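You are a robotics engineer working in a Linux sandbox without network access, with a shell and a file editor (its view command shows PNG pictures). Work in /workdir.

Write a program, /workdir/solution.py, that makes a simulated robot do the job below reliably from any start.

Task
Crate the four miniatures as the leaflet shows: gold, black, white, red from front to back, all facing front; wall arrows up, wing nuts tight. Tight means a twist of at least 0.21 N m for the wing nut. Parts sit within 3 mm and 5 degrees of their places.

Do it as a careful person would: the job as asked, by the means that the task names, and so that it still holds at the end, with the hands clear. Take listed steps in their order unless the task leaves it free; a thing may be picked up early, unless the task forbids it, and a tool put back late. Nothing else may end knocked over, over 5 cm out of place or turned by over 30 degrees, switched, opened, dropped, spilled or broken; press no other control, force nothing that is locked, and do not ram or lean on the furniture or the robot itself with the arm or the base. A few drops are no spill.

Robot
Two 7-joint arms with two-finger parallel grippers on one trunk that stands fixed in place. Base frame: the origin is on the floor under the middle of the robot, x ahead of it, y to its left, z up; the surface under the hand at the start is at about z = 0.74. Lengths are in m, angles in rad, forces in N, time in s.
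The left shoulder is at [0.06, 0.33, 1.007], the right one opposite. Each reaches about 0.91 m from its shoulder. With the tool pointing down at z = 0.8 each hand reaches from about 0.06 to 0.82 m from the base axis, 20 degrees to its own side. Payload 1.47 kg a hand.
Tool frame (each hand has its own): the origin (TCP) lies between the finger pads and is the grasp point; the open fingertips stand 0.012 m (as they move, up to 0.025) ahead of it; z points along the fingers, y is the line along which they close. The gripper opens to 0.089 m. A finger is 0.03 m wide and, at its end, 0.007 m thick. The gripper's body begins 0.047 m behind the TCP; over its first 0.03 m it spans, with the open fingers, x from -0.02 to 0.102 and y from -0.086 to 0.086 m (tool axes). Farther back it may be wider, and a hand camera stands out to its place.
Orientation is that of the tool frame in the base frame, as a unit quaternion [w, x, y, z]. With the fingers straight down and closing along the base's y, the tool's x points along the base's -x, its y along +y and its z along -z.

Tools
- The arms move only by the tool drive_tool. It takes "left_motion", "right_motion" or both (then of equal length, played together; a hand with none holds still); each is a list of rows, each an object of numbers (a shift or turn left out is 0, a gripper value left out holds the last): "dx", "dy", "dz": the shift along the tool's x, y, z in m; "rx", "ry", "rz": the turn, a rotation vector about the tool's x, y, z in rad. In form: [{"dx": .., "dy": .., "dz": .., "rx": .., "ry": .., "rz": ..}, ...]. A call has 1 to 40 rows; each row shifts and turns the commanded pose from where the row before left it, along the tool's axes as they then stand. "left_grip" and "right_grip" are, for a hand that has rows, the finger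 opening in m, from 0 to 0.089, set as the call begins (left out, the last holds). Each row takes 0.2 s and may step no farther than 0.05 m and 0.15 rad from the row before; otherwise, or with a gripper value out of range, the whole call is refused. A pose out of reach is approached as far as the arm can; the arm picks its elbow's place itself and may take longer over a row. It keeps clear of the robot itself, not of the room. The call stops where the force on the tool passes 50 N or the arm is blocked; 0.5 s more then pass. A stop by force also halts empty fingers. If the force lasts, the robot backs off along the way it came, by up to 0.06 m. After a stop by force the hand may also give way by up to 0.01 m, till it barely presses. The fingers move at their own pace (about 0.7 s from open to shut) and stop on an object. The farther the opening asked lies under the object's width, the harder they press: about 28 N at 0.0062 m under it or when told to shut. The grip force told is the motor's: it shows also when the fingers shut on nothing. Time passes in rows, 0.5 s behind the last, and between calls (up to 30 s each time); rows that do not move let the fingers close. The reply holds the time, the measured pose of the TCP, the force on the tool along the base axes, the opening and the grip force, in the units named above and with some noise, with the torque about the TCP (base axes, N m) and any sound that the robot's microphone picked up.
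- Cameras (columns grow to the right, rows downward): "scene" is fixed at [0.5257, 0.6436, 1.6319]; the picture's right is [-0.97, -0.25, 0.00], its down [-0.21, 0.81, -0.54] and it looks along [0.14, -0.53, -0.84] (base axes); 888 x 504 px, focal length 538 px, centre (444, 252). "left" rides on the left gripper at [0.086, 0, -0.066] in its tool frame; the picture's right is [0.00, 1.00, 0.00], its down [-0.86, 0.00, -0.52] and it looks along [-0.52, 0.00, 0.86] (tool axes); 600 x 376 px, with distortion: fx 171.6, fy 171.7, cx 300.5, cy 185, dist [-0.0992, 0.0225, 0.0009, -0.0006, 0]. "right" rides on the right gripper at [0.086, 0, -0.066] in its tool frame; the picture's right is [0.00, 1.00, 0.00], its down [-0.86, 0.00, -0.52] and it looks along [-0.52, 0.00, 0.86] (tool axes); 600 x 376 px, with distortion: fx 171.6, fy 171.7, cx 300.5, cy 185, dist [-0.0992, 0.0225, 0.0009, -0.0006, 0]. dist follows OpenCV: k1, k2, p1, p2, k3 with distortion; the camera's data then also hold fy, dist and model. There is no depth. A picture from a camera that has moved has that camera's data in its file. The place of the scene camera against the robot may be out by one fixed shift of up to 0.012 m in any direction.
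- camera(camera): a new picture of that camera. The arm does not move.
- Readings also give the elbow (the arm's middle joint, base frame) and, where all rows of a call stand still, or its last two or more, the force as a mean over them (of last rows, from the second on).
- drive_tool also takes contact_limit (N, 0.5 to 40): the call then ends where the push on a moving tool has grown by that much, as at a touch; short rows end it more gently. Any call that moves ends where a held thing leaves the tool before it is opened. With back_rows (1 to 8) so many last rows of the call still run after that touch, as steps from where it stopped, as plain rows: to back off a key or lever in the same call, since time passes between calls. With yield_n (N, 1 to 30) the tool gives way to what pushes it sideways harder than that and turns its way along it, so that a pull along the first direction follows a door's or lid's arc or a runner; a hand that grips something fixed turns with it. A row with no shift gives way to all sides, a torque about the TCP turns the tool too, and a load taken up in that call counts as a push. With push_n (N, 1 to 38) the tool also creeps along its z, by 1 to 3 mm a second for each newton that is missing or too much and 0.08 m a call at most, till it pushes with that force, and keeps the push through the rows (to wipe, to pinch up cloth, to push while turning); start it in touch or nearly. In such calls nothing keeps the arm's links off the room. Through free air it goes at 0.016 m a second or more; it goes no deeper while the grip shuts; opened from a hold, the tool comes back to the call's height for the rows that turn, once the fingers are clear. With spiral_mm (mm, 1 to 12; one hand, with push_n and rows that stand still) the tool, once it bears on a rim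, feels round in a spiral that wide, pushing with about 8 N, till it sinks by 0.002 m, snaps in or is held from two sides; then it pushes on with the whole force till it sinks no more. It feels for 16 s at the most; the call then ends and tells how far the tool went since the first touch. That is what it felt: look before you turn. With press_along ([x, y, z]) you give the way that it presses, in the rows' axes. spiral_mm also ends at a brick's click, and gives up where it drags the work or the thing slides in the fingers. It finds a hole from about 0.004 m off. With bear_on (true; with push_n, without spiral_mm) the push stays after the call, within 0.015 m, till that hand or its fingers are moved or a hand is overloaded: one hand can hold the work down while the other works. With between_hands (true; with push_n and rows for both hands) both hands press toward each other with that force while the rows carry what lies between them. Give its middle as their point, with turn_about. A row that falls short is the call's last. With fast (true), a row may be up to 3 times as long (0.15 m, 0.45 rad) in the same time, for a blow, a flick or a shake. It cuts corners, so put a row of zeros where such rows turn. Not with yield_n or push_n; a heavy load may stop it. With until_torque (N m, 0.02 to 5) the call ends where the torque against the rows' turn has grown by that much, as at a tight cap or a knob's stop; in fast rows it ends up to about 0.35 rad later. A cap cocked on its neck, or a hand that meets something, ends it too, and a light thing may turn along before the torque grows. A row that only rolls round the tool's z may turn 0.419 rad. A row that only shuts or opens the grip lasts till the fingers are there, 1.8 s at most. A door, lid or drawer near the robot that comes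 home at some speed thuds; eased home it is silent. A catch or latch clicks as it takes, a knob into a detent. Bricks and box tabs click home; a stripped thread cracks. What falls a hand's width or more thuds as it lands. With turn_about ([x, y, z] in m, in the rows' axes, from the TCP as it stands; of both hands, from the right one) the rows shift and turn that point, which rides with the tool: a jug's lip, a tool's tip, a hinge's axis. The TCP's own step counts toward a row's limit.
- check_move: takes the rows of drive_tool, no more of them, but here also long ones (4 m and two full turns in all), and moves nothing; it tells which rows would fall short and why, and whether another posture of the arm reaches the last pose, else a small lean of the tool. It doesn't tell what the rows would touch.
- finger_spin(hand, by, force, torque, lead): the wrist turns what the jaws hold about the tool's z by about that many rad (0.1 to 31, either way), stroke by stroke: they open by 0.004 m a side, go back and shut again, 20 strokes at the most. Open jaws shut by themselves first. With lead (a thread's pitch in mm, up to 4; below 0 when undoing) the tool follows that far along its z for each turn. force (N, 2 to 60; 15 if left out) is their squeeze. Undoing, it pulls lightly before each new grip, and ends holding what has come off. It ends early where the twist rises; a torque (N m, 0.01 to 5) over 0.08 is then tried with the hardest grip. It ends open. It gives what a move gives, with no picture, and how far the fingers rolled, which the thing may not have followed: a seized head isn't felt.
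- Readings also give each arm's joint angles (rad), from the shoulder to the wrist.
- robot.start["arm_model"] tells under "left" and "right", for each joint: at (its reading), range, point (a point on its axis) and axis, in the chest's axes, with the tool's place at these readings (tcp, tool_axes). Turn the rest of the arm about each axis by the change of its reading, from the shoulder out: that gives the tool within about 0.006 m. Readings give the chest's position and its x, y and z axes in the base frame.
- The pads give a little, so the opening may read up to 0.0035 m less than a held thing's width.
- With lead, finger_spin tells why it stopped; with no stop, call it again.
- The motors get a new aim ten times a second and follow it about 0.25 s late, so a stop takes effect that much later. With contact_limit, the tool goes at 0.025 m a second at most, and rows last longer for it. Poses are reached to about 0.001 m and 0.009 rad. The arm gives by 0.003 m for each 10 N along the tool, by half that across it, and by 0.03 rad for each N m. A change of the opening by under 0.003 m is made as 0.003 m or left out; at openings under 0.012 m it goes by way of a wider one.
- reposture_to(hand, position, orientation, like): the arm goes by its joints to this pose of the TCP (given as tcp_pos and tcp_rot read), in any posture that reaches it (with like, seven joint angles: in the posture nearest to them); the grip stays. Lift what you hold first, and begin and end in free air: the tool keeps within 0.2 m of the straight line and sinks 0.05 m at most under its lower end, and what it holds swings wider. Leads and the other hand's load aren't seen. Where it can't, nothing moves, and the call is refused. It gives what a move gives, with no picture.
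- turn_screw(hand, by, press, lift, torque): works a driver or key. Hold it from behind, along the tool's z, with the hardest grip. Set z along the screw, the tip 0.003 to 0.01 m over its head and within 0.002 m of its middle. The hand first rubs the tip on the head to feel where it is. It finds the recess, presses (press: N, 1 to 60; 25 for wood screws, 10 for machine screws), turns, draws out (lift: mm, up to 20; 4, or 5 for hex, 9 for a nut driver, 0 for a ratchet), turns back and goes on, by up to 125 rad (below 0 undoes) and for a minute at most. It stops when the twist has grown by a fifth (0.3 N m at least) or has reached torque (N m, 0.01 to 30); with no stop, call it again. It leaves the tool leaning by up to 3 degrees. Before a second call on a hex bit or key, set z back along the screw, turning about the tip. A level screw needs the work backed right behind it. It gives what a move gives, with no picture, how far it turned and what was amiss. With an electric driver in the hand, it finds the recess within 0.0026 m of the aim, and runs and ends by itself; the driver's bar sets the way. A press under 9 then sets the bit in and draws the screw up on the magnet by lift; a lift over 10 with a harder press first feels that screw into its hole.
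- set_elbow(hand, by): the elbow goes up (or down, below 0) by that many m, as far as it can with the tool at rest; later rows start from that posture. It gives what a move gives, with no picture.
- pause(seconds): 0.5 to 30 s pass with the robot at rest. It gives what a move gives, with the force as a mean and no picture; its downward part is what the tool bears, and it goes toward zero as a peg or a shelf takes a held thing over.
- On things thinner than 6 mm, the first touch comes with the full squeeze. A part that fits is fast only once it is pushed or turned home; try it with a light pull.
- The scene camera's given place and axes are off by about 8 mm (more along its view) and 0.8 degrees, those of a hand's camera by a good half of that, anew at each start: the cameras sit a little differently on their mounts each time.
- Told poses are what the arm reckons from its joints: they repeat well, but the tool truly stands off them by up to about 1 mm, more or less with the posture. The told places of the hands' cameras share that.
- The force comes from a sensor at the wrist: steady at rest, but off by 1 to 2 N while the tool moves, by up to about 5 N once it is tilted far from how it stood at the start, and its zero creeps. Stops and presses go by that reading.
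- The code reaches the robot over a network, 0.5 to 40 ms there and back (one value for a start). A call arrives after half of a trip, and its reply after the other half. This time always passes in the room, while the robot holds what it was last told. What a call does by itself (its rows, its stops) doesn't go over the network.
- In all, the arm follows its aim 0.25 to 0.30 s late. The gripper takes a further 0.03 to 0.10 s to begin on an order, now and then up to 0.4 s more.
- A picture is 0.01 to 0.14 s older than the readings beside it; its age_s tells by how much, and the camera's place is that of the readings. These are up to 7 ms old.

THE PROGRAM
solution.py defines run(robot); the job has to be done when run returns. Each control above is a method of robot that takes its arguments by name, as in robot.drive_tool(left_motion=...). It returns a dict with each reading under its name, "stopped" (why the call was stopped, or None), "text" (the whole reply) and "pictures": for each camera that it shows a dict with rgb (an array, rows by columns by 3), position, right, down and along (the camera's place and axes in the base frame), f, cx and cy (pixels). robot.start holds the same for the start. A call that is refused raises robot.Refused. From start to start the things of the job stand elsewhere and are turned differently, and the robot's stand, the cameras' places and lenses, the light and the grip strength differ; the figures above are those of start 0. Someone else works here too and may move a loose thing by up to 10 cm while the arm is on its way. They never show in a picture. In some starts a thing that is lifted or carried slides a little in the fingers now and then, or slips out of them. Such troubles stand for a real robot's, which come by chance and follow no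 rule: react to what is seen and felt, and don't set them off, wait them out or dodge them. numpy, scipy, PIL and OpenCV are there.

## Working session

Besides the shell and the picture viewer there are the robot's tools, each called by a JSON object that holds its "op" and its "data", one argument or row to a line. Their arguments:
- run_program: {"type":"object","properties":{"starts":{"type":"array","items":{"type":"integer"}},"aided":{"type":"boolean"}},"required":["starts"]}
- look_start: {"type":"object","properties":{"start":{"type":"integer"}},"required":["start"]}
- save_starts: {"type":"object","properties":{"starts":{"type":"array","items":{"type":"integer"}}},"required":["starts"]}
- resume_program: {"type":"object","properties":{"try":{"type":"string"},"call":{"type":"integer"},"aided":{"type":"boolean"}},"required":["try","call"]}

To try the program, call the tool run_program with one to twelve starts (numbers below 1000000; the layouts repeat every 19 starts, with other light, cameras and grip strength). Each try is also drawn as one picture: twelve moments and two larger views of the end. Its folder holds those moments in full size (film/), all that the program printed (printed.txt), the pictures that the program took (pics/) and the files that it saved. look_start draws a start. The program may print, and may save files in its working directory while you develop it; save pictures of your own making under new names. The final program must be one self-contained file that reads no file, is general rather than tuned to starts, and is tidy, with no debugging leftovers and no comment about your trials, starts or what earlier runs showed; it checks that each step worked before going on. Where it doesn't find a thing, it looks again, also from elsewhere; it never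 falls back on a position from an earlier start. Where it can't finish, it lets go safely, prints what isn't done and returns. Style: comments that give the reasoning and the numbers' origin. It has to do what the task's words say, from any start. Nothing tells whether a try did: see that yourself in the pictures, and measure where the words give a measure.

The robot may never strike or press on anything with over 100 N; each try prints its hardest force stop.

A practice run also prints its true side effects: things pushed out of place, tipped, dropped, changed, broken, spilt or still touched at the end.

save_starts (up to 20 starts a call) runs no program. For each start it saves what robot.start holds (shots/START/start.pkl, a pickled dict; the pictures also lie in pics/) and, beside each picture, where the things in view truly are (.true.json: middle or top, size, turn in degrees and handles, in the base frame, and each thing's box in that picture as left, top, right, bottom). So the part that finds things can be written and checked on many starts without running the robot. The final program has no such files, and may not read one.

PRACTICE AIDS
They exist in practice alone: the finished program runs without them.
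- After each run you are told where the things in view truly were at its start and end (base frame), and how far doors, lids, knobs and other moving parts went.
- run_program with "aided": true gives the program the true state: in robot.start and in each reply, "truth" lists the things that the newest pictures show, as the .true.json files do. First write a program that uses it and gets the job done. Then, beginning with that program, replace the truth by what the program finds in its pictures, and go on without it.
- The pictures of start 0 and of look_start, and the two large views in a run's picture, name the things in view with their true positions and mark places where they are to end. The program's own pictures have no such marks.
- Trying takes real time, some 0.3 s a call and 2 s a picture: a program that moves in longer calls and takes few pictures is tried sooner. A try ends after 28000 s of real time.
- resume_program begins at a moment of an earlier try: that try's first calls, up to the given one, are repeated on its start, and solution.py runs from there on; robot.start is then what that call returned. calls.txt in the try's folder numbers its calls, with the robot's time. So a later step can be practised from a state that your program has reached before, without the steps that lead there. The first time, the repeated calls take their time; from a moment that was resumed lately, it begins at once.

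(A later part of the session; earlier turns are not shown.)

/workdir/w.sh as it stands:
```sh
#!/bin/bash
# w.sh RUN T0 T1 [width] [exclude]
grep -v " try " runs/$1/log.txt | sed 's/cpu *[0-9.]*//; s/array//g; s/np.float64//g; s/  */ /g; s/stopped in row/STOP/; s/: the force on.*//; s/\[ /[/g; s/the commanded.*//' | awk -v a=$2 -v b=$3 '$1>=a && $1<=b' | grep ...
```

```bash
cd /workdir && ./w.sh 031_start76 0 3000 170 | head -120
```

```text
 0.0 FROM /workdir/runs/028_start76/survey.pkl
 14.1 closer 0.36 [518.52 -428.79 747.65] -> [518.72 -429.68 746.55] x [0.29 0.96 -0. ] z [0.96 -0.29 -0.02] [0, 1, 2]
 14.1 ASIDE nut True 90 right cost 6.0 from [518.72 -429.68 746.28] to [517.4 -244.82 752.28]
 21.1 confirm 0.54 178 [0.17 0.05 -0.44 0.47 -2.17 -0. ] views 3
 27.2 down [-0.03 -0.01 2.59 0.29 1.98 0.73] [-0.1 0. 0. ] None q3 0.02
 28.3 shut 32.0 [-0.4 0.1 2.5] 28.0
 30.3 lifted [0.1 -0.1 -0.3] 0.032
 44.9 lowered [-0.08 -0.13 -0.11] [-0.2 0. -0.1] q3 0.00
 45.8 open [-0.3 -0.3 0.1]
 63.4 crate 0.66 3690 0 [0.05 -0.35 0.32 -0.49 0.68 -0.52] views [4, 5, 6, 7, 8]
 63.4 nut 0.39
 63.4 SOUGHT nut [517.28 -241.9 759.27] (([517.01, -245.45, 748.31]), ([0. , -0.01, 1. ])) [4, 5, 6, 7, 8]
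 63.4 stray False
 77.4 closer 0.39 [517. -245.4 757.31] -> [517.03 -245.08 757.74] x [1. -0. 0.] z [-0. -0. 1.] [9, 10, 11]
 77.4 RESULT 1 [517.03 -245.08 757.48] 1.0
 90.4 closer 0.35 [598.85 -244.39 755.06] -> [601.64 -244.52 755.72] x [-0.97 0.21 0.1 ] z [0.21 0.98 0.04] [12, 13, 14]
 90.4 ASIDE nut False 90 right cost 20.0 from [601.64 -244.52 755.28] to [466.24 -164.92 755.28]
 96.2 confirm 0.49 156 [1.04 0.19 -0.19 -0.16 -59.7 0.06] views 15
 102.1 down [0.55 0.14 2.74 0.39 2.8 0.52] [0.2 0.1 0. ] None q3 -0.02
 103.3 shut 12.8 [0. 0.3 2.7] 28.2
 105.2 lifted [-0.2 0.2 -0.5] 0.0128
 124.3 stop [0.56 -0.17 0.2 ] [-0.2 -0.3 0.6]
 124.3 lowered [0.56 -0.17 0.2 ] [-0.2 -0.3 0.6] q3 -0.01
 125.5 open [-0.1 -0.1 0. ]
 139.2 closer 0.14 [457.83 -165.14 755.48] -> [450.62 -176.04 753.57] x [0.01 -1. -0.02] z [-0.98 -0. -0.2 ] [16, 17, 18]
 139.2 TROUBLE the nut is not where it should be None [0.0887, 0.0456]
 148.5 crate 0.66 3227 0 [0.27 1.06 -0.27 1.74 -1.04 2.02] views [19, 20, 21, 22, 23]
 148.5 nut 0.30
 148.5 SOUGHT nut [457.83 -165.14 755.28] (([458.45, -180.71, 755.27]), ([-0.03, 0.95, -0.32])) [19, 20, 21, 22, 23]
 148.5 stray False
 159.8 closer 0.20 [450.36 -178.02 752.39] -> [451.07 -178.15 755.06] x [-0.27 -0.96 0.11] z [-0.96 0.27 -0. ] [24, 25, 26]
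 159.8 ASIDE nut True 90 left cost 6.0 from [451.07 -178.15 755.28] to [677.36 -224.5 752.28]
 179.6 confirm 0.54 176 [-0.56 -0.15 2.29 0.16 28.02 0.03] views 27
 185.7 ground [-0.1 -0.38 -1.15] [0.6 -0.3 0.6]
 186.8 down [-0.12 -0.46 -0.35 0.25 1.98 4.86] [0.5 -0.3 0.2] None q3 0.05
 187.8 shut 32.5 [0.4 -0.5 0.1] 28.0
 189.7 lifted [0.3 -0.5 -0.5] 0.0325
 209.4 lowered [0.77 0.02 1.76] [-0.7 0.5 2.9] q3 -0.06
 210.3 open [1.1 -0.3 -0.2]
 231.0 crate 0.69 6048 0 [-0.35 -0.41 0.02 1.44 0.42 -1.07] views [28, 29, 30, 31, 32]
 231.0 nut 0.23
 231.0 SOUGHT nut [681.24 -224.46 759.26] (([681.25, -224.57, 755.22]), ([0.05, 0.99, -0.1 ])) [28, 29, 30, 31, 32]
 231.0 stray False
 244.0 closer 0.19 [689.81 -221.95 754.29] -> [691.49 -221.65 754.89] x [-0.21 0.97 0.12] z [0.97 0.22 -0.04] [33, 34, 35]
 244.0 TROUBLE the nut is not where it should be None [0.0464, 0.0456]
 255.2 crate 0.70 5953 0 [0.13 -0.08 0.18 1.54 0.24 -0.42] views [36, 37, 38, 39, 40]
 255.2 nut 0.18
 255.2 SOUGHT nut [689.81 -221.95 755.13] None [36, 37, 38, 39, 40]
 269.5 crate 0.71 6338 0 [-0.08 0.32 -0.03 1.2 0.57 0.89] views [41, 42, 43, 44, 45]
 269.5 nut 0.17
 269.5 SOUGHT nut [627.14 -114.6 748.48] None [41, 42, 43, 44, 45]
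 282.6 crate 0.69 2659 0 [-0.2 0.55 0.08 3.14 -0.01 0.22] views [46, 47, 48, 49, 50]
 282.6 nut 0.24
 282.6 SOUGHT nut [497.54 -314.86 748.48] (([681.4, -224.1, 755. ]), ([0.11, 0.99, 0.07])) [46, 47, 48, 49, 50]
 282.6 stray False
 295.8 closer 0.18 [690.02 -221.59 755.6 ] -> [691.57 -222.45 755.01] x [-0.25 0.97 0. ] z [0.97 0.25 -0.03] [51, 52, 53]
 295.8 TROUBLE the nut is not where it should be None [0.0464, 0.0456]
 307.2 crate 0.70 5967 0 [0.34 -0.53 0.3 0.19 -0.06 -1.65] views [54, 55, 56, 57, 58]
 307.2 nut 0.17
 307.2 SOUGHT nut [690.02 -221.59 755.83] None [54, 55, 56, 57, 58]
 320.3 crate 0.71 6333 0 [-0.18 0.48 0.01 1.21 0.07 0.93] views [59, 60, 61, 62, 63]
 320.3 nut 0.22
 320.3 SOUGHT nut [627.14 -114.6 748.48] (([683.42, -220.67, 755.04]), ([0.07, 0.97, -0.22])) [59, 60, 61, 62, 63]
 320.3 stray False
 331.4 closer 0.17 [692.12 -219.56 753.03] -> [691.3 -222. 754.7] x [-0.21 0.98 0.07] z [0.97 0.21 -0.07] [64, 65, 66]
 331.4 TROUBLE the nut is not where it should be None [0.0464, 0.0456]
 342.3 crate 0.71 5900 0 [0.01 -0.22 0.19 0.87 -0.13 -0.13] views [67, 68, 69, 70, 71]
 342.3 nut 0.17
 342.3 SOUGHT nut [692.12 -219.56 754.87] None [67, 68, 69, 70, 71]
 355.1 crate 0.70 6342 0 [0.03 0.31 0.09 1.29 0.5 0.29] views [72, 73, 74, 75, 76]
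 355.1 nut 0.17
 355.1 SOUGHT nut [627.14 -114.6 748.48] None [72, 73, 74, 75, 76]
 367.9 crate 0.69 2754 0 [-0.39 0.06 0.25 1.92 0.17 0.44] views [77, 78, 79, 80, 81]
 367.9 nut 0.24
 367.9 SOUGHT nut [497.54 -314.86 748.48] (([682.35, -226.24, 754.82]), ([-0. , 0.99, -0.12])) [77, 78, 79, 80, 81]
 367.9 stray False
 380.4 closer 0.20 [690.5 -222.59 753.72] -> [691.14 -222.1 754.38] x [-0.25 0.97 0.04] z [0.96 0.25 -0.09] [82, 83, 84]
 380.4 TROUBLE the nut is not where it should be None [0.0464, 0.0456]
 391.3 crate 0.69 5899 0 [0.27 -0.19 0.25 1.25 -0.26 -0.59] views [85, 86, 87, 88, 89]
 391.3 nut 0.19
 391.3 SOUGHT nut [690.5 -222.59 755.11] None [85, 86, 87, 88, 89]
 404.4 crate 0.70 6279 0 [-0.05 0.57 -0.24 1.47 0.57 0.28] views [90, 91, 92, 93, 94]
 404.4 nut 0.17
 404.4 SOUGHT nut [627.14 -114.6 748.48] None [90, 91, 92, 93, 94]
 418.1 crate 0.70 2721 0 [-0.07 0.13 0.34 2.54 -0.04 0.3 ] views [95, 96, 97, 98, 99]
 418.1 nut 0.23
 418.1 SOUGHT nut [497.54 -314.86 748.48] (([681.31, -225.01, 755.06]), ([0.15, 0.99, 0.06])) [95, 96, 97, 98, 99]
 418.1 stray False
 431.8 closer 0.15 [689.78 -222. 755.61] -> [691.44 -221.8 755.18] x [-0.2 0.98 0.09] z [0.98 0.2 -0.02] [100, 101, 102]
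 431.8 TROUBLE the nut is not where it should be None [0.0464, 0.0456]
 443.0 crate 0.70 5989 0 [0.18 -0.06 0.05 1.36 -0.06 -1.3 ] views [103, 104, 105, 106, 107]
 443.0 nut 0.17
 443.0 SOUGHT nut [689.78 -222. 755.74] None [103, 104, 105, 106, 107]
 459.5 crate 0.71 6290 0 [0.04 0.27 -0.07 0.8 0.41 0.98] views [108, 109, 110, 111, 112]
 459.5 nut 0.15
 459.5 SOUGHT nut [627.14 -114.6 748.48] None [108, 109, 110, 111, 112]
 474.4 crate 0.69 2718 0 [-0.27 0.32 0.17 3.17 -0.09 1.22] views [113, 114, 115, 116, 117]
 474.4 nut 0.20
 474.4 SOUGHT nut [497.54 -314.86 748.48] (([680.57, -223.78, 755.26]), ([0.08, 0.99, -0.09])) [113, 114, 115, 116, 117]
 474.4 stray False
 487.9 closer 0.19 [689.27 -221.62 754.47] -> [691.23 -221.72 754.4 ] x [-0.21 0.98 0.07] z [0.97 0.21 -0.08] [118, 119, 120]
 487.9 TROUBLE the nut is not where it should be None [0.0464, 0.0456]
 487.9 Traceback (most recent call last):
 499.0 crate 0.72 6049 0 [0.28 -0.11 0. 0.81 0.24 -1.88] views [121, 122, 123, 124, 125]
 499.0 nut 0.16
 499.0 SOUGHT nut [689.27 -221.62 755.15] None [121, 122, 123, 124, 125]
 513.6 crate 0.70 6339 0 [-0.11 0.26 0. 1.4 0.7 0.65] views [126, 127, 128, 129, 130]
 513.6 nut 0.21
 513.6 SOUGHT nut [627.14 -114.6 748.48] (([685.79, -224.75, 755.14]), ([-0.03, 0.98, -0.2 ])) [126, 127, 128, 129, 130]
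 513.6 stray False
 526.7 closer 0.38 [594.44 -215.35 754.8 ] -> [596.09 -215.21 754.97] x [-0.96 0.05 0.27] z [0.03 1. -0.07] [131, 132, 133]
 526.7 ASIDE nut True 90 right cost 6.0 from [596.09 -215.21 755.28] to [537.3 -194.78 752.28]
 535.0 confirm 0.43 178 [-0.8 0.05 1.47 0.36 50.88 0.02] views 134
 541.1 ground [0.06 0.08 -2.43] [-0.3 0.4 0.5]
 542.3 down [0.18 0.17 1.43 0. -0. 0.34] [-0.1 0.3 0.1] None q3 0.03
 543.7 shut 31.6 [-0.1 0.4 0.2] 28.0
 545.7 lifted [0.2 0.4 0. ] 0.0316
 549.2 TROUBLE the nut has left the fingers stopped (right hand): the held thing left the tool; 
 561.9 crate 0.68 4241 0 [-0.22 -0.5 0.24 -0.22 -0.21 -1.84] views [135, 136, 137, 138, 139]
 561.9 nut 0.34
```

```bash
cd /workdir && cat t17.py | head -30; python t17.py runs/031_start76 12 15 16 17 33 34 && cat src/50_find.py
```

```text
# show views of a run: python t17.py RUNDIR n[:x0,y0,x1,y1] ...
from dev import *
d=sys.argv[1]; ims=[]
for n in sys.argv[2:]:
    n,*b=n.split(':'); e=pickle.load(open('%s/views/%03d.pkl'%(d,int(n)),'rb')); im=bgr(e['rgb'])
    if b: x0,y0,x1,y1=map(int,b[0].split(',')); im=cv2.resize(im[y0:y1,x0:x1],None,fx=600/(x1-x0),fy=600/(x1-x0),interpolation=cv2.INTER_CUBIC)
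    ims.append(im)
sheet(ims,2,'v/a.png',1,[a.split(':')[0] for a in sys.argv[2:]])


# ------------------------------------------------------------------ finding things

# A colour is told by three logarithms against the mat's colour in the same camera, which takes
# out light and colour cast: green, red over green, blue over green.  Middle and spread of each:
COLOURS = {
    "mat": ((-0.05, 0.0, 0.0), (0.35, 0.05, 0.05)),
    "bench": ((-0.05, 0.43, -0.24), (0.25, 0.06, 0.06)),
    "wood": ((0.38, 0.34, -0.17), (0.22, 0.06, 0.06)),
    "black comb": ((-0.6, 0.21, 0.18), (0.3, 0.06, 0.06)),
    "blue comb": ((0.15, -0.19, 0.42), (0.45, 0.08, 0.09)),
    "batten": ((-0.4, 0.46, -0.03), (0.3, 0.08, 0.08)),
    "paper": ((0.7, 0.22, 0.08), (0.25, 0.06, 0.08)),
    "gold": ((0.2, 0.45, -0.8), (0.5, 0.12, 0.25)),
    "red": ((-0.4, 1.0, 0.09), (0.5, 0.3, 0.1)),
}


def features(view):
    red, green, blue = np.log((cv2.GaussianBlur(view.rgb, (0, 0), 0.7) + 3) / np.float32(view.mount.colour + 3)).transpose(2, 0, 1)
    return np.array([green, red - green, blue - green])


def likeness(view, *names):
    """For each pixel, how likely it has one of these colours rather than another."""
    if view.likely is None:
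        seen = features(view).transpose(1, 2, 0)
        scores = {name: np.exp(-0.5 * (((seen - np.float32(middle)) / np.float32(spread)) ** 2).sum(-1))
                  for name, (middle, spread) in COLOURS.items()}
        total = sum(scores.values()) + 0.003        # the rest is "none of them"
        view.likely = {name: score / total for name, score in scores.items()}
    return sum(view.likely[name] for name in names)


class Chart:
    """A level grid, in which several pictures are laid over each other.
    What the known things or the fingers cover is left out."""

    def __init__(self, frame, xs, ys, cell, views, known=()):
        self.frame, self.cell, self.views = frame, cell, views
        self.xs, self.ys = np.arange(*xs, cell), np.arange(*ys, cell)
        self.grid = np.stack(np.meshgrid(self.xs, self.ys, [0.0], indexing="ij"), -1)[:, :, 0]
        self.bare = [np.float32(~view.covered(known)) for view in views]

    def draw(self, layers, height):
        """The mean of each view's layers at that height, near views counting most, and where any shows it."""
        total, weights = 0.0, 1e-9
        for view, bare in zip(self.views, self.bare):
            points = apply(inverse(view.camera) @ self.frame @ shift(z=height), self.grid)
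            pixels = view.project(points)
            weight = view.inside(pixels) * view.colours(pixels, bare) / np.linalg.norm(points, axis=-1) ** 3
            total = total + weight * np.array([view.colours(pixels, np.float32(a)) for a in layers(view)])
            weights = weights + weight
        return *np.float32(total / weights), np.float32(weights > 1)

    def oddness(self, height):
        """How far each cell's colour is from its surroundings (0 to 1), and where it is shown.
        The board's rim and the wood's grain run along the chart's axes, so a median along
        one of them keeps these and loses only small things.  Shade counts little."""
        *layers, shown = self.draw(features, height)
        layers, distances = np.array(layers), []
        for axis in (1, 2):
            index = np.arange(layers.shape[axis])
            copies = [layers.take(index + round(k * 0.009 / self.cell), axis, mode="clip") for k in range(-4, 5)]
            change = layers - np.median(copies, axis=0)
            change[0] *= np.where(change[0] < 0, 0.3, 1)
            distances.append(((change.T / (0.4, 0.07, 0.07)).T ** 2).sum(0))
        distance = np.min(distances, axis=0)
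        return np.float32(distance / (distance + 1)), shown

    def mean(self, values, shown, kernel, doubt=0.15):
        """The values' mean under the kernel; it shrinks where little of the kernel is shown."""
        kernel = np.float32(kernel / kernel.sum())
        total, count = (cv2.filter2D(a, -1, kernel, borderType=cv2.BORDER_CONSTANT) for a in (values * shown, shown))
        return total / (count * (1 - doubt) + doubt)

    def rectangles(self, inner, outer, shown, size, yaws, allowed, count, border=8 * MM):
        """The best places, as (score, pose), for a rectangle that is inner within and outer round it."""
        half = int((np.hypot(*size) / 2 + 1.5 * border) / self.cell) + 2
        x, y = np.mgrid[-half:half + 1, -half:half + 1] * self.cell
        scores = []
        for yaw in yaws:
            outside = np.maximum(np.abs(x * np.cos(yaw) + y * np.sin(yaw)) - size[0] / 2,
                                 np.abs(y * np.cos(yaw) - x * np.sin(yaw)) - size[1] / 2)
            scores.append(self.mean(inner, shown, outside < 0)
                          * self.mean(outer, shown, (outside > self.cell) & (outside < self.cell + border)))
        best, yaws, found = np.max(scores, axis=0) * allowed, yaws[np.argmax(scores, axis=0)], []
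        for _ in range(count):
            row, column = np.unravel_index(best.argmax(), best.shape)
            place = flat(self.xs[row], self.ys[column], 0, yaws[row, column])
            found.append((best[row, column], self.frame @ place))
            best[(np.abs(apply(inverse(place), self.grid)[..., :2]) < 0.8 * np.array(size)).all(-1)] = 0
        return found


def find_board(views, height):
    """The green mat with wood round it, somewhere ahead where both arms can work.  Colour cast moves
    red over green by less than the 0.4 that lies between the two, so this needs no reference colour."""
    def layers(view):
        redness = np.log((view.rgb[..., 0] + 3) / (view.rgb[..., 1] + 3))
        return redness < 0.06, redness > 0.15

    chart = Chart(shift(z=height), (0.05, 1.0), (-0.8, 0.8), 5 * MM, views)
    (score, place), = chart.rectangles(*chart.draw(layers, 0), 2 * MM * np.array(MAT), np.arange(-20, 21, 2) * DEG,
                                       np.abs(chart.ys) < 0.25, 1, 20 * MM)
    # Parts cover about half of the mat, so the board scores 0.35 to 0.5.
    return place if score > 0.25 else None


def mat_colour(views, board):
    spots = apply(board.pose, [(x * MM, y * MM, 0) for x in range(-150, 150, 10) for y in range(-410, 410, 10)])
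    seen = np.vstack([v.colours(p)[v.inside(p)] for v in views for p in [v.pixels(spots)]])
    return np.median(seen[(seen[:, 1] > 0.96 * seen[:, 0]) & (seen[:, 1] > seen[:, 2]) & (seen[:, 1] > 30)], axis=0)


GROUND = ("mat", "bench", "wood")
PAINT = {"black comb": ("black comb",), "blue comb": ("blue comb",), "batten": ("batten",),
         "lid": ("wood",), "crate": ("wood",), "wall": ("wood",)}
# The rolls about its length in which each kind of part can come to rest, in degrees.
RESTS = {"black comb": (0, 90, -90, 180), "blue comb": (0, 90, -90, 180), "batten": (0, 90),
         "lid": (0,), "crate": (0,), "nut": (0, 90, 180)}


def resting(kind, roll):
    """A part's pose over the middle of the spot on which it rests, and its size as it lies."""
    rolled = turn(x=roll * DEG)
    corners = apply(rolled, SHAPES[kind].corners)
    low, high = corners.min(0), corners.max(0)
    return shift(*-(low + high)[:2] / 2, -low[2]) @ rolled, high - low


def nearest_views(views, point, count=3):
    showing = [v for v in views if v.inside(v.pixels(point), 25) and not v.covered([])[tuple(np.int32(v.pixels(point))[::-1])]]
    return sorted(showing, key=lambda v: np.linalg.norm(v.camera[:3, 3] - point))[:count]


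def agreement(thing, views, things):
    """How much of a part's outline has its colour, less what has it just outside."""
    inside, outside = [], []
    for view in views:
        body, bare = view.outline(thing), ~view.covered([t for t in things if t is not thing and t.kind != "board"])
        like = 1 - likeness(view, *GROUND) if thing.kind == "nut" else likeness(view, *PAINT[thing.kind])
        inside.append(like[body & bare])
        outside.append(like[view.outline(thing, grow=4) & ~view.outline(thing, grow=1) & bare])
    inside, outside = np.concatenate(inside), np.concatenate(outside)
    return inside.sum() / (len(inside) + 20) - outside.sum() / (len(outside) + 20)


def overhangs(thing, board):
    corners = apply(inverse(board.pose) @ thing.pose, thing.shape.corners)
    return (np.abs(corners[:, :2]) / MM - MAT).max() > BOARD_RIM


def rests_plainly(thing, board):
    """Whether a part stands or lies on the board or over its edge, in a way in which its kind does by itself."""
    pose = inverse(board.pose) @ thing.pose
    tilts = np.abs(pose[2, 1:3]) if len(RESTS.get(thing.kind, ())) > 1 else pose[2, 2]
    # A rack's play allows 4.5 degrees.  A narrow part's roll is measured within 10, and may be 20 over the board's edge.
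    allowed = 6 if thing.kind not in RESTS else 25 if overhangs(thing, board) else 14
    return apply(pose, thing.shape.corners)[:, 2].min() < 3 * MM and np.max(tilts) > np.cos(allowed * DEG) and abs(pose[2, 0]) < 0.09


def slack_at_rest(thing, askew=False):
    """How far a fit may move a part that lies about.  On the board it lies level;
    over the board's edge it may be askew: rolled, or lying lower."""
    if thing.kind not in RESTS:     # in a rack it is held across, leans a little, and can slide along
        return np.array((0.01, 0.001, 0.0007, 0.01, 0.003, 0.005))
    sunk, rolled = (0.004, 0.1) if askew else (0.0007, 0.005)
    upright = np.abs(thing.pose[2, :3]) > 0.7
    return np.r_[np.where(upright, sunk, 0.004), np.where(upright, 0.05, [rolled, rolled / 3, rolled / 3])]


def bed(thing, board):
    """A fit leaves a part up to 1 mm in or over the board; this lays it level on it.
    A nut's body lies on the board or on the bench; if it has rolled onto a wing, level jaws still take it."""
    if thing.kind == "nut":
        pose = inverse(board.pose) @ thing.pose
        (x, y, _), body = apply(pose, [(0, 0, 9 * MM), (0, 0, NUT_BODY / 2 * MM)])
        ground = -BOARD_THICK * MM * ((np.abs(body[:2]) / MM - MAT).max() > BOARD_RIM)
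        roll = 90 * round(np.arccos(pose[2, 2].clip(-1, 1)) / (np.pi / 2))
        yaw = np.arctan2(pose[0, 2], -pose[1, 2]) if roll == 90 else yaw_of(pose)
        thing.pose = board.pose @ flat(x, y, ground, yaw) @ resting("nut", roll)[0]
    elif not overhangs(thing, board):
        up = thing.pose[:3, :3].T @ board.pose[:3, 2]
        pose = thing.pose @ about_middle(thing, turn(*np.cross(np.round(up), up)))
        thing.pose = shift(z=-apply(inverse(board.pose) @ pose, thing.shape.corners)[:, 2].min()) @ pose


def settle(kind, place, views, board, things):
    """Tries each way in which a part may lie at this place.  Returns the best as (score, thing)."""
    tries, odds = [], []
    for roll, spin in itertools.product(RESTS[kind], (0, 90) if kind in ("lid", "crate") else (0,)):
        thing = Thing(kind, place @ turn(z=spin * DEG) @ resting(kind, roll)[0])
        tries.append(thing)
        if overhangs(thing, board) and kind not in ("lid", "crate"):
            # With one side on the bench, 9 mm lower, it is rolled by about 20 degrees.
            tries += [Thing(kind, place @ shift(z=-6 * MM) @ resting(kind, roll + 18 * side)[0]) for side in SIDES]
        odds += [0.85 if roll else 1.0] * (len(tries) - len(odds))      # in doubt, it is right side up
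    scores = [fit(views, [t], {t: slack_at_rest(t, overhangs(t, board))}, things, (7, 4, 2))[0][0]
              * agreement(t, views, things) * odd for t, odd in zip(tries, odds)]
    return max(scores), tries[np.argmax(scores)]


def search(kind, chart, board, things, allowed, count):
    """The likeliest parts of a kind in a chart, best first.  The colour gives places;
    the model's edges then tell the exact pose, and which side is up."""
    height = {"lid": LID_THICK, "crate": FLOOR}.get(kind, SHAPES[kind].bounds[1, 2] / MM * 0.7) * MM
    inner, shown = chart.draw(lambda view: [likeness(view, *PAINT[kind])], height)
    places = chart.rectangles(inner, 1 - inner, shown, resting(kind, 0)[1][:2], np.arange(0, 180, 5) * DEG,
                              allowed, count + 1)
    found = []
    for score, place in places:
        if score > 0.15 and len(found) < count:
            # True parts score 0.3 to 0.85, patches of like colour up to 0.2.
            score, thing = settle(kind, place, nearest_views(chart.views, place[:3, 3], 4), board, things)
            found += [thing] * int(score > 0.25)
    return found


def settle_nut(place, views, board, things):
    """The nut near a place, as (score, thing).  It is bright metal that mirrors the mat, so it is told
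    by being unlike its surroundings: each way it may lie is drawn as each camera would see it on the
    ground, and the best matches are fitted by their edges."""
    x, y, _ = apply(inverse(board.pose), place[:3, 3])
    outside = max(abs(x) / MM - MAT[0], abs(y) / MM - MAT[1]) - BOARD_RIM
    ground = board.pose @ shift(x, y, -np.clip(outside / 2, 0, BOARD_THICK) * MM)
    maps = []
    for view in views:
        odd, shown = Chart(ground, (-0.05, 0.0505), (-0.05, 0.0505), MM, [view], things).oddness(0)
        maps.append((odd - 0.45) * shown)

    def match(pose):
        """The score for each shift by up to 12 mm."""
        total = 0
        for view, odd in zip(views, maps):
            eye, mask = apply(inverse(ground), view.camera[:3, 3]), np.zeros((77, 77), np.uint8)
            for solid in SHAPES["nut"].solids:
                rays = apply(pose, solid.corners) - eye
                cells = (eye - rays * eye[2] / rays[:, 2:])[:, 1::-1] / MM + 38
                cv2.fillConvexPoly(mask, cv2.convexHull(np.int32(cells * 16)), 1, shift=4)
            total = total + cv2.matchTemplate(odd, np.float32(mask), cv2.TM_CCORR)
        return total / len(views)

    tries = []
    for roll in RESTS["nut"]:
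        poses = [turn(z=yaw * DEG) @ resting("nut", roll)[0] for yaw in range(0, 360 if roll == 90 else 180, 15)]
        scores, guesses = np.array([match(pose) for pose in poses]), {}
        # Its shadow may draw the best match aside, so those close to the given place are tried as well.
        for reach in (12, 3):
            window = scores[:, 12 - reach:13 + reach, 12 - reach:13 + reach]
            for k in np.argsort(-window.max((1, 2)))[:2]:
                x, y = np.subtract(np.unravel_index(window[k].argmax(), window[k].shape), reach)
                guesses[k, x, y] = shift(x * MM, y * MM) @ poses[k]
        for pose in guesses.values():
            nut = Thing("nut", ground @ pose)
            slack = slack_at_rest(nut, overhangs(nut, board)) * [0.5, 0.5, 0.5, 3, 3, 3]
            slack[3:] = slack[3:].clip(0.1 * (roll == 90), None)        # lying, it rocks on its round body
            (support, count), = fit(views, [nut], {nut: slack}, things, (3, 2, 2))
            # A nut shows about 150 edge points to each camera, and covers about 100 mm2 of odd colour.
            cover = match(inverse(ground) @ nut.pose)[12, 12]
            tries.append(((support * min(count / 150, 1)) ** 2 * max(cover / 100, 0) ** 0.25, nut))
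    return max(tries, key=lambda t: t[0])


def search_nuts(chart, board, things, allowed, count):
    odd, shown = chart.oddness(4 * MM)
    cells = apply(chart.frame @ shift(z=6 * MM), chart.grid).reshape(-1, 3)
    bare = np.all([t.shape.clearance(apply(inverse(t.pose), cells), 0.01) > 5 * MM for t in things], axis=0).reshape(odd.shape)
    found = []
    for score, place in chart.rectangles(odd, 1 - odd, shown * bare, (0.02, 0.02), np.zeros(1), allowed & bare, count + 5):
        views = nearest_views(chart.views, place[:3, 3])
        if score > 0.25 and views and all(gap(place, nut.pose)[0] > 0.018 for _, nut in found):
            found.append(settle_nut(place, views, board, things + [nut for score, nut in found if score > 0.2]))
    return sorted(found, key=lambda f: -f[0])


def bench_edges(views, board):
    """Where the bench ends in front of the board and on its right, there at the room's wall (board's frame)."""
    chart = Chart(board.pose, (-0.4, 0.15), (-0.9, 0.4), 4 * MM, views)
    wood, shown = chart.draw(lambda view: [likeness(view, "bench", "wood")], -BOARD_THICK * MM)
    edges = []
    for axis, (places, across) in enumerate(((chart.xs, chart.ys), (chart.ys, chart.xs))):
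        beside = np.abs(across) < MAT[1 - axis] * MM
        seen, wooden = (a.compress(beside, 1 - axis).sum(1 - axis) for a in (shown, wood * shown))
        ended = (wooden < 0.25 * seen) & (places < -(MAT[axis] + BOARD_RIM + 20) * MM)
        edges.append(places[ended].max(initial=places[0]))
    return edges


def face_features(thing, view, things, spots, normal):
    """The colour features at spots (mm) on a part's face; NaN where the picture doesn't show them."""
    pose = view.to_camera(thing)
    points = apply(pose, np.reshape(spots, (-1, 3)) * MM)
    pixels = view.project(points)
    # At a glancing angle the face would be only a few pixels deep.
    facing = -points @ pose[:3, :3] @ normal / (points ** 2).sum(1) > 1.2
    shown = facing & view.inside(pixels) & ~view.hidden(points, [t for t in things if t is not thing])
    return np.where(shown[:, None], view.colours(pixels, features(view).transpose(1, 2, 0)), np.nan)


def face_colour(thing, views, things, xs, ys, zs, normal):
    """The median colour features of a patch (mm) on a part's face, or None if no picture shows it."""
    spots = list(itertools.product(xs, ys, zs))
    seen = np.vstack([face_features(thing, view, things, spots, normal) for view in views] + [np.zeros((0, 3))])
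    return np.nanmedian(seen, axis=0) if np.isfinite(seen[:, 0]).sum() >= len(spots) / 2 else None


def name_frames(frames, views, things):
    """Gives the miniatures their colours by rank, as the black one's sheen makes it look grey:
    gold has the least blue, red the most red, and black is the darker of the rest."""
    seen = {frame: face_colour(frame, nearest_views(views, frame.middle, 4), things,
                               range(-55, 56, 10), (-2, 0, 2), (FRAME_HEIGHT,), (0, 0, 1)) for frame in frames}
    if any(colour is None for colour in seen.values()):
        return False
    for name, feature, pick in (("gold", 2, min), ("red", 1, max), ("black", 0, min), ("white", 0, max)):
        frame = pick(seen, key=lambda frame: seen[frame][feature])
        frame.colour = name
        del seen[frame]
    return True


def frame_evidence(frame, views, things):
    """How well the pictures bear out that a miniature is this way round.  Each landscape has a sun 63 mm up, which
    outshines the sky round it by 0.12 to 0.6.  The back is plain, where sky and hills differ in hue by over 0.15."""
    halo = [(0, 0, 0)] + [(10 * np.cos(a), 0, 10 * np.sin(a)) for a in np.arange(8) * np.pi / 4]
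    spots, sun = np.array(list(itertools.product(range(-40, 41, 2), (-2,), (61, 63, 65))))[:, None] + halo, 0.0
    for view in views:
        light = (face_features(frame, view, things, spots, (0, -1, 0)) @ (1, 1 / 3, 1 / 3)).reshape(len(spots), -1)
        sun = np.nanmax(np.r_[sun, light[:, 0] - light[:, 1:].max(1)])
    plain = []
    for y in (-2, 6.6):
        low, high = (face_colour(frame, views, things, range(-40, 41, 10), (y,), zs, (0, np.sign(y), 0))
                     for zs in ((26, 30, 34), (56, 60, 64)))
        plain.append(0 if low is None or high is None else np.clip(0.12 - np.linalg.norm((low - high)[1:]), -0.05, 0.05))
    return plain[1] - plain[0] + sun * (sun > 0.1 and plain[0] < 0.03)


def wall_evidence(wall, views, things):
    """How well the pictures bear out that a wall is this way up.  On both faces the arrows stand on a red bar
    35 mm over the lower edge; the same spot under the upper edge is bare, and less red by about 0.3."""
    patches = [[face_colour(wall, views, things, (-4, 0, 4), (2.5 * side,), zs, (0, side, 0))
                for zs in ((34, 35, 36), (76, 77, 78))] for side in SIDES]
    return sum(low[1] - high[1] for low, high in patches if low is not None and high is not None)


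def rack_places(kind, board):
    y = FRAME_RACK_Y if kind == "miniature" else WALL_RACK_Y
    return [board.pose @ flat(x * MM, y * MM, 0, -np.pi / 2) for x in RACK_X]
```

View /workdir/v/a.png

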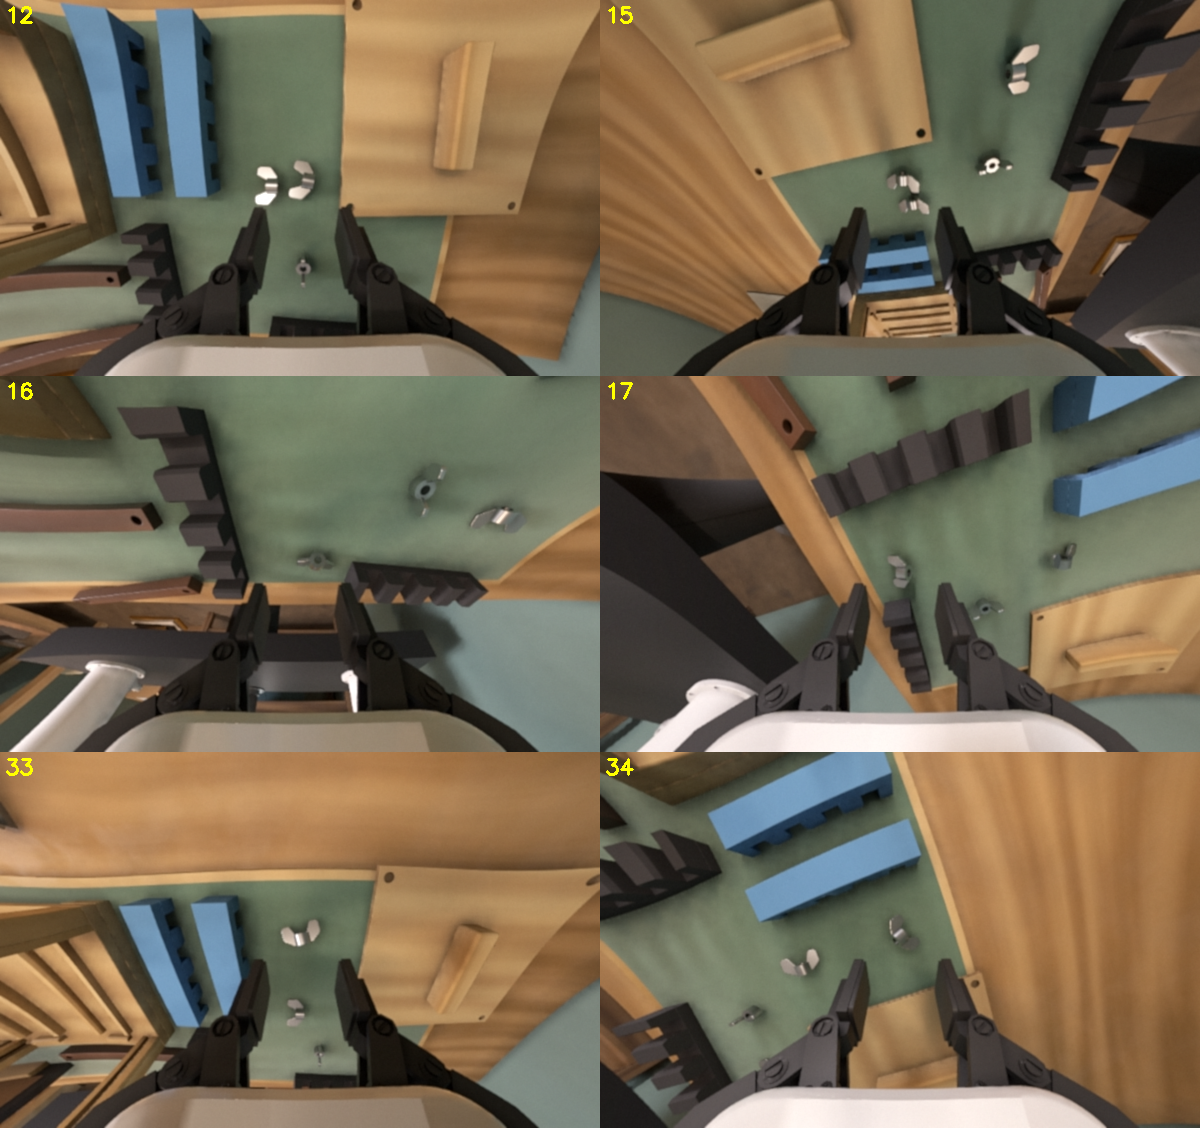

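```bash
cd /workdir && cat t36.py t23.py; cat src/30_fit.py
```

```text
# replay look_closer events: t36.py RUNDIR...
from t23 import *
import re,dev
TR=[]; dev.note=lambda *a: TR.append(a[1:]) if a[0]=='TRY' else None
def events(d):
    last='survey'
    for l in open(d+'/log.txt'):
        m=re.search(r'SAVE (\w+)',l)
        if m: last=m[1]
        if ' closer ' in l:
            A=[np.array(re.findall(r'-?\d+\.?\d*',x),float) for x in re.findall(r'\[([^\]]*)\]',l)]
            yield last,float(re.search(r'closer (\S+)',l)[1]),A
def case(d,last,A):
    s,M,T,view=loadrun(d,last); B=[t for t in T if t.kind=='board'][0]
    p=A[0]/1e3; T=[t for t in T if t is not B and not(t.kind=='nut' and np.linalg.norm(t.middle-p)<.02)]
    return p,[view(int(n)) for n in A[4]],B,T
if __name__=='__main__':
  for d in sys.argv[1:]:
    for last,old,A in events(d):
        if not len(A[4]): continue
        p,V,B,T=case(d,last,A); TR.clear(); t0=time.time(); sc,n=settle_nut(shift(*p),V,B,T)
        best={r:max([(s*s*max(c/100,0)**.25,s,c) for rr,s,c,_ in TR if rr==r]) for r in(0,90,180)}
        diff=np.linalg.norm(n.middle*1e3-A[1])
        print(d[-10:],int(A[4][0]),'old %.2f z%.1f'%(old,A[3][2]),'new z%.1f d%.1f'%(n.pose[2,2],diff),' '.join('%.2f/%.2f'%best[r][:2] for r in best),'%.1fs'%(time.time()-t0),'*'*int(diff>1.5))
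from dev import *
def loadrun(d,name='survey',upto=None):
    s=pickle.load(open(d+'/%s.pkl'%name,'rb')); M={h:Thing('mount',s['mounts'][h][0]) for h in s['mounts']}
    for h in M: M[h].colour=s['mounts'][h][1]
    T=[]
    for e in s['things']:
        t=Thing(e['kind'],e['pose']); t.hand,t.colour,t.seat=e['hand'],e['colour'],e['seat']; T.append(t)
    def view(n):
        e=pickle.load(open('%s/views/%03d.pkl'%(d,n),'rb')); v=mkview(e,M[e['h']]); v.n=n; return v
    return s,M,T,view
if __name__=='__main__':
  for d in sorted(glob.glob('runs/022_*')):
    s,M,T,view=loadrun(d); V=[view(n) for n in range(2,14)]
    B,C=[[t for t in T if t.kind==k][0] for k in('board','crate')]
    z0=B.pose[2,3]; out=[]
    for h in ('left','right'):
        W=[v for v in V if v.hand==h]; f0=W[0].focal.copy(); P=[t.pose for t in T]+[M[h].pose]; row=[]
        for k in (0.99,1,1.01):
            for t,p in zip(T+[M[h]],P): t.pose=p
            for v in W: v.focal=f0*k
            sup=fit(W,[C,B]+[v.gripper for v in W],{C:LEVEL,B:LEVEL,M[h]:MOUNT_SLACK},T,(3,2,2))
            row+=['%.1f/%.1f %.3f'%(B.pose[2,3]*1e3-749,C.pose[2,3]*1e3-749,(sup[0][0]+sup[1][0])/2)]
        for t,p in zip(T+[M[h]],P): t.pose=p
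        out.append(h[0]+' f%.1f '%f0[0]+' | '.join(row))
    print(d[-2:],'%.1f'%(z0*1e3-749),*out)


# ------------------------------------------------------------------ fitting models to pictures

class Thing:
    """Something with a pose: a part in the base frame, or fixed to the tool of the hand
    that holds it.  A camera's mount is a thing without a shape."""

    def __init__(self, kind, pose, shape=None):
        self.kind, self.pose, self.hand = kind, pose, None
        self.shape = shape or SHAPES.get(kind)
        self.colour = self.boxed = self.box = None
        self.move = None        # the last move that was begun with it
        self.refuge = None      # while it is held: a pose where it can be put down, and the way there
        self.seat = None        # once it is packed, its pose in the crate's frame
        self.step = None        # the leaflet's step for which it was last packed
        self.vague = kind == "nut"      # it needs a closer look before it is grasped
        self.lost = False       # it has to be sought
        self.stray = False      # it leans or lies on other things, or stands the wrong way up
        self.made_way = []      # the parts for whose sake it has been moved
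        self.turns, self.tight = 0.0, False     # how far a nut has been screwed on

    @property
    def middle(self):
        return apply(self.pose, self.shape.bounds.mean(0))

    @property
    def extent(self):
        """The lowest and highest corner of an upright box round it."""
        if self.boxed is not self.pose:
            corners = apply(self.pose, self.shape.corners)
            self.boxed, self.box = self.pose, (corners.min(0), corners.max(0))
        return self.box

    def distance(self, points):
        """At least how far the nearest of the points lies outside it, up to 0.05 m."""
        return self.shape.clearance(apply(inverse(self.pose), points), 0.05).min()


def about_middle(thing, turned):
    """A turn about a thing's middle, in its own frame."""
    middle = shift(*thing.shape.bounds.mean(0))
    return middle @ turned @ inverse(middle)


class View:
    """A hand camera's picture, with the tool's pose and the gripper as it then stood."""

    def __init__(self, picture, hand, mount, tool, opening):
        self.rgb = picture["rgb"].astype(np.float32)
        self.hand, self.mount, self.tool = hand, mount, tool
        self.likely = self.own = None
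        self.watched = None     # the other hand's view of the same moment, if this one looks at its work
        self.focal = np.array([picture["f"], picture.get("fy", picture["f"])])
        # The told centre counts from the picture's corner, array indices from a pixel's middle.
        self.centre = np.array([picture["cx"], picture["cy"]]) - 0.5
        self.lens = np.array(picture.get("dist", np.zeros(5)), float)
        # Without the camera's own housing, which would hide everything.
        self.gripper = Thing("gripper", np.eye(4), gripper_shape(opening, camera=False))
        self.gripper.hand = hand

    @property
    def camera(self):
        return self.tool @ self.mount.pose

    def to_camera(self, thing, pose=None):
        pose = thing.pose if pose is None else pose
        if thing.hand == self.hand:
            return inverse(self.mount.pose) @ pose
        return inverse(self.camera) @ (self.watched.tool @ pose if thing.hand else pose)

    def project(self, points):
        """Pixels of points in the camera's frame; those beside or behind it fall far outside."""
        depth = np.maximum(points[..., 2], 1e-4)
        x, y = (np.clip(points[..., k] / depth, -5, 5) for k in (0, 1))
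        k1, k2, p1, p2, k3 = self.lens
        r2 = x * x + y * y
        radial = 1 + r2 * (k1 + r2 * (k2 + r2 * k3))
        bent = np.stack([x * radial + 2 * p1 * x * y + p2 * (r2 + 2 * x * x),
                         y * radial + p1 * (r2 + 2 * y * y) + 2 * p2 * x * y], -1)
        return bent * self.focal + self.centre

    def pixels(self, points):
        """Pixels of points in the base frame."""
        return self.project(apply(inverse(self.camera), points))

    def inside(self, pixels, border=4):
        return ((pixels >= border) & (pixels < np.array(self.rgb.shape[1::-1]) - border)).all(-1)

    def colours(self, pixels, image=None):
        image = self.rgb if image is None else image
        grid = pixels.astype(np.float32).reshape(len(pixels), -1, 2)
        found = cv2.remap(image, grid, None, cv2.INTER_LINEAR, borderMode=cv2.BORDER_REPLICATE)
        return found.reshape(pixels.shape[:-1] + image.shape[2:])

    def hidden(self, points, things, but=None):
        """Which points (camera frame) lie behind a gripper or one of the things."""
        hidden = np.zeros(len(points), bool)
        for thing in [view.gripper for view in (self, self.watched) if view] + list(things):
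            if thing.hand not in (None, self.hand) and not self.watched:
                continue
            back = inverse(self.to_camera(thing))
            # The gripper's model is rough, so it hides a little more than its size.
            margin = 1.5 * MM if thing.kind == "gripper" and thing is not but else -0.1 * MM
            hidden |= thing.shape.hides(back[:3, 3], apply(back, points), margin)
        return hidden

    def outline(self, thing, pose=None, grow=0):
        """A mask of the pixels that a thing covers."""
        mask, seen = np.zeros(self.rgb.shape[:2], np.uint8), self.to_camera(thing, pose)
        for solid in thing.shape.solids:
            points = apply(seen, solid.skin)
            points = points[np.hypot(points[:, 0], points[:, 1]) < 3 * points[:, 2]]
            if len(points) > 2:
                hull = cv2.convexHull(np.int32(self.project(points) * 16))
                cv2.fillConvexPoly(mask, hull, 1, shift=4)
        return cv2.dilate(mask, np.ones((2 * grow + 1,) * 2, np.uint8)) > 0

    def covered(self, things):
        """A mask of the pixels that the gripper or one of the things covers."""
        if self.own is None:
            self.own = self.outline(self.gripper, grow=5)
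        return np.any([self.own] + [self.outline(t, grow=1) for t in things], axis=0)

    def edge_points(self, thing, things):
        """The numbers of the thing's edge points that this picture shows."""
        shape, seen = thing.shape, self.to_camera(thing)
        sight = unit(inverse(seen)[:3, 3] - shape.points)
        f1, f2 = (sight * shape.n1).sum(1), (sight * shape.n2).sum(1)
        points = apply(seen, shape.points)
        shown = np.where(shape.outline_only, f1 * f2 < 0, np.maximum(f1, f2) > 0.05)
        shown &= self.inside(self.project(points)) & (np.abs((sight * shape.along).sum(1)) < 0.995)
        chosen = np.nonzero(shown)[0]
        others = [t for t in things if t is not thing] + [thing] * (thing is not self.gripper)
        # A mark may lie a little sunk in its face, so it is tested 10 mm nearer to the eye.
        points -= 0.01 * unit(points) * (shape.n1 == shape.n2).all(1, keepdims=True)
        return chosen[~self.hidden(points[chosen], others, but=thing)]


class Edges:
    """One thing's edge points in one picture, each with the colour steps found across it."""

    STEP = 0.5      # px between the samples of a profile
    CHOICES = 4     # steps kept for each point

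    def __init__(self, view, thing, things, reach):
        self.view, self.thing = view, thing
        shape, seen = thing.shape, view.to_camera(thing)
        chosen = view.edge_points(thing, things)
        here = view.project(apply(seen, shape.points[chosen]))
        ahead = view.project(apply(seen, shape.points[chosen] + 0.1 * MM * shape.along[chosen]))
        self.chosen, self.points, self.start = chosen, shape.points[chosen], here
        tangent = unit(ahead - here)
        self.normal = tangent[:, ::-1] * (1, -1)
        self.offsets = self.strength = np.zeros((0, self.CHOICES))
        if len(chosen):
            self.search(tangent, reach)

    def search(self, tangent, reach):
        across = np.arange(-reach - 1.5, reach + 1.6, self.STEP)
        grid = (self.start[:, None, None] + across[None, :, None, None] * self.normal[:, None, None]
                + np.array([-1.2, 0, 1.2])[None, None, :, None] * tangent[:, None, None])
        profile = self.view.colours(grid).mean(2)
        # The step over 2 px, as a share of the brightness there: shade then counts like light.
        rise = np.linalg.norm(profile[:, 4:] - profile[:, :-4], axis=2)
        rise += np.linalg.norm(profile[:, 3:-1] - profile[:, 1:-3], axis=2)
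        left, mid, right = rise[:, :-2], rise[:, 1:-1], rise[:, 2:]
        share = np.where((mid > left) & (mid >= right), mid, 0) / (profile[:, 3:-3].sum(2) + 90)
        best = np.argsort(-share, axis=1)[:, :self.CHOICES]
        left, mid, right, share = (np.take_along_axis(a, best, 1) for a in (left, mid, right, share))
        peak = 0.5 * (left - right) / np.minimum(left - 2 * mid + right, -1e-6)
        self.offsets = across[3:-3][best] + self.STEP * peak.clip(-0.5, 0.5)
        # Grain and wood figure give shares of about 0.02, true edges 0.05 to 0.5.
        self.strength = share ** 2 / (share ** 2 + 0.05 ** 2)

    def misfit(self, width):
        """Each point's distance (px) from its likeliest step, that step's weight, and
        how the distance changes as the point moves in the camera's frame."""
        points = apply(self.view.to_camera(self.thing), self.points)
        moved = self.view.project(points[:, None] + np.r_[np.zeros((1, 3)), 1e-5 * np.eye(3)])
        across = ((moved - self.start[:, None]) * self.normal[:, None]).sum(2)
        errors = across[:, :1] - self.offsets
        weights = self.strength / (1 + (errors / width) ** 2) ** 2
        best = weights.argmax(1)[:, None]
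        return (np.take_along_axis(errors, best, 1)[:, 0], np.take_along_axis(weights, best, 1)[:, 0],
                (across[:, 1:] - across[:, :1]) / 1e-5, points)


def fit(views, targets, free, things, reaches=(6, 3, 2)):
    """Moves the free things until the targets' edges lie on the pictures' colour steps.

    free maps each thing that may move to how far it is expected to (three shifts and three
    turns in its own frame; 0 holds one still).  A packed target that isn't free rides on the
    crate.  things may hide edges.  reaches are the search widths (px) of the rounds.  Returns
    for each target the share of its shown edge points that found a step, and their number."""
    riders = [t for t in targets if t.seat is not None and t not in free]
    order = list(free)
    slack = np.concatenate([np.array(free[t], float) for t in order]) if order else np.zeros(0)
    loose = slack > 0
    first = [t.pose for t in order]
    for reach in reaches:
        groups = [Edges(view, target, things, reach) for view in views for target in targets
                  if target.kind != "gripper" or target is view.gripper]
        groups = [g for g in groups if len(g.points)]
        for width in np.geomspace(reach, max(reach / 3, 0.8), 5 if order else 0):
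            normal = np.diag(1 / slack[loose] ** 2)
            drift = np.concatenate([as_six(inverse(a) @ t.pose) for a, t in zip(first, order)])
            pull = drift[loose] / slack[loose] ** 2
            for group in groups:
                errors, weights, slope, points = group.misfit(width)
                rates = np.zeros((len(errors), len(slack)))
                for k, thing in enumerate(order):
                    if thing is group.thing or thing.kind == "crate" and group.thing in riders:
                        seen = group.view.to_camera(thing)
                        own = slope @ seen[:3, :3]
                        rates[:, 6 * k:6 * k + 6] = np.c_[own, np.cross(apply(inverse(seen), points), own)]
                    elif thing is group.view.mount:
                        rates[:, 6 * k:6 * k + 6] = -np.c_[slope, np.cross(points, slope)]
                rates = rates[:, loose]
                normal += rates.T @ (rates * weights[:, None]) / width ** 2
                pull += rates.T @ (errors * weights) / width ** 2
            step = np.zeros(len(slack))
            step[loose] = -np.linalg.solve(normal, pull)
            for k, thing in enumerate(order):
                thing.pose = thing.pose @ nudge(step[6 * k:6 * k + 6])
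                for rider in riders if thing.kind == "crate" else ():
                    rider.pose = thing.pose @ rider.seat
    support = []
    for target in targets:
        weights = np.concatenate([g.misfit(1.5)[1] for g in groups if g.thing is target] + [[]])
        support.append((weights.sum() / max(len(weights), 1), len(weights)))
    return support
```

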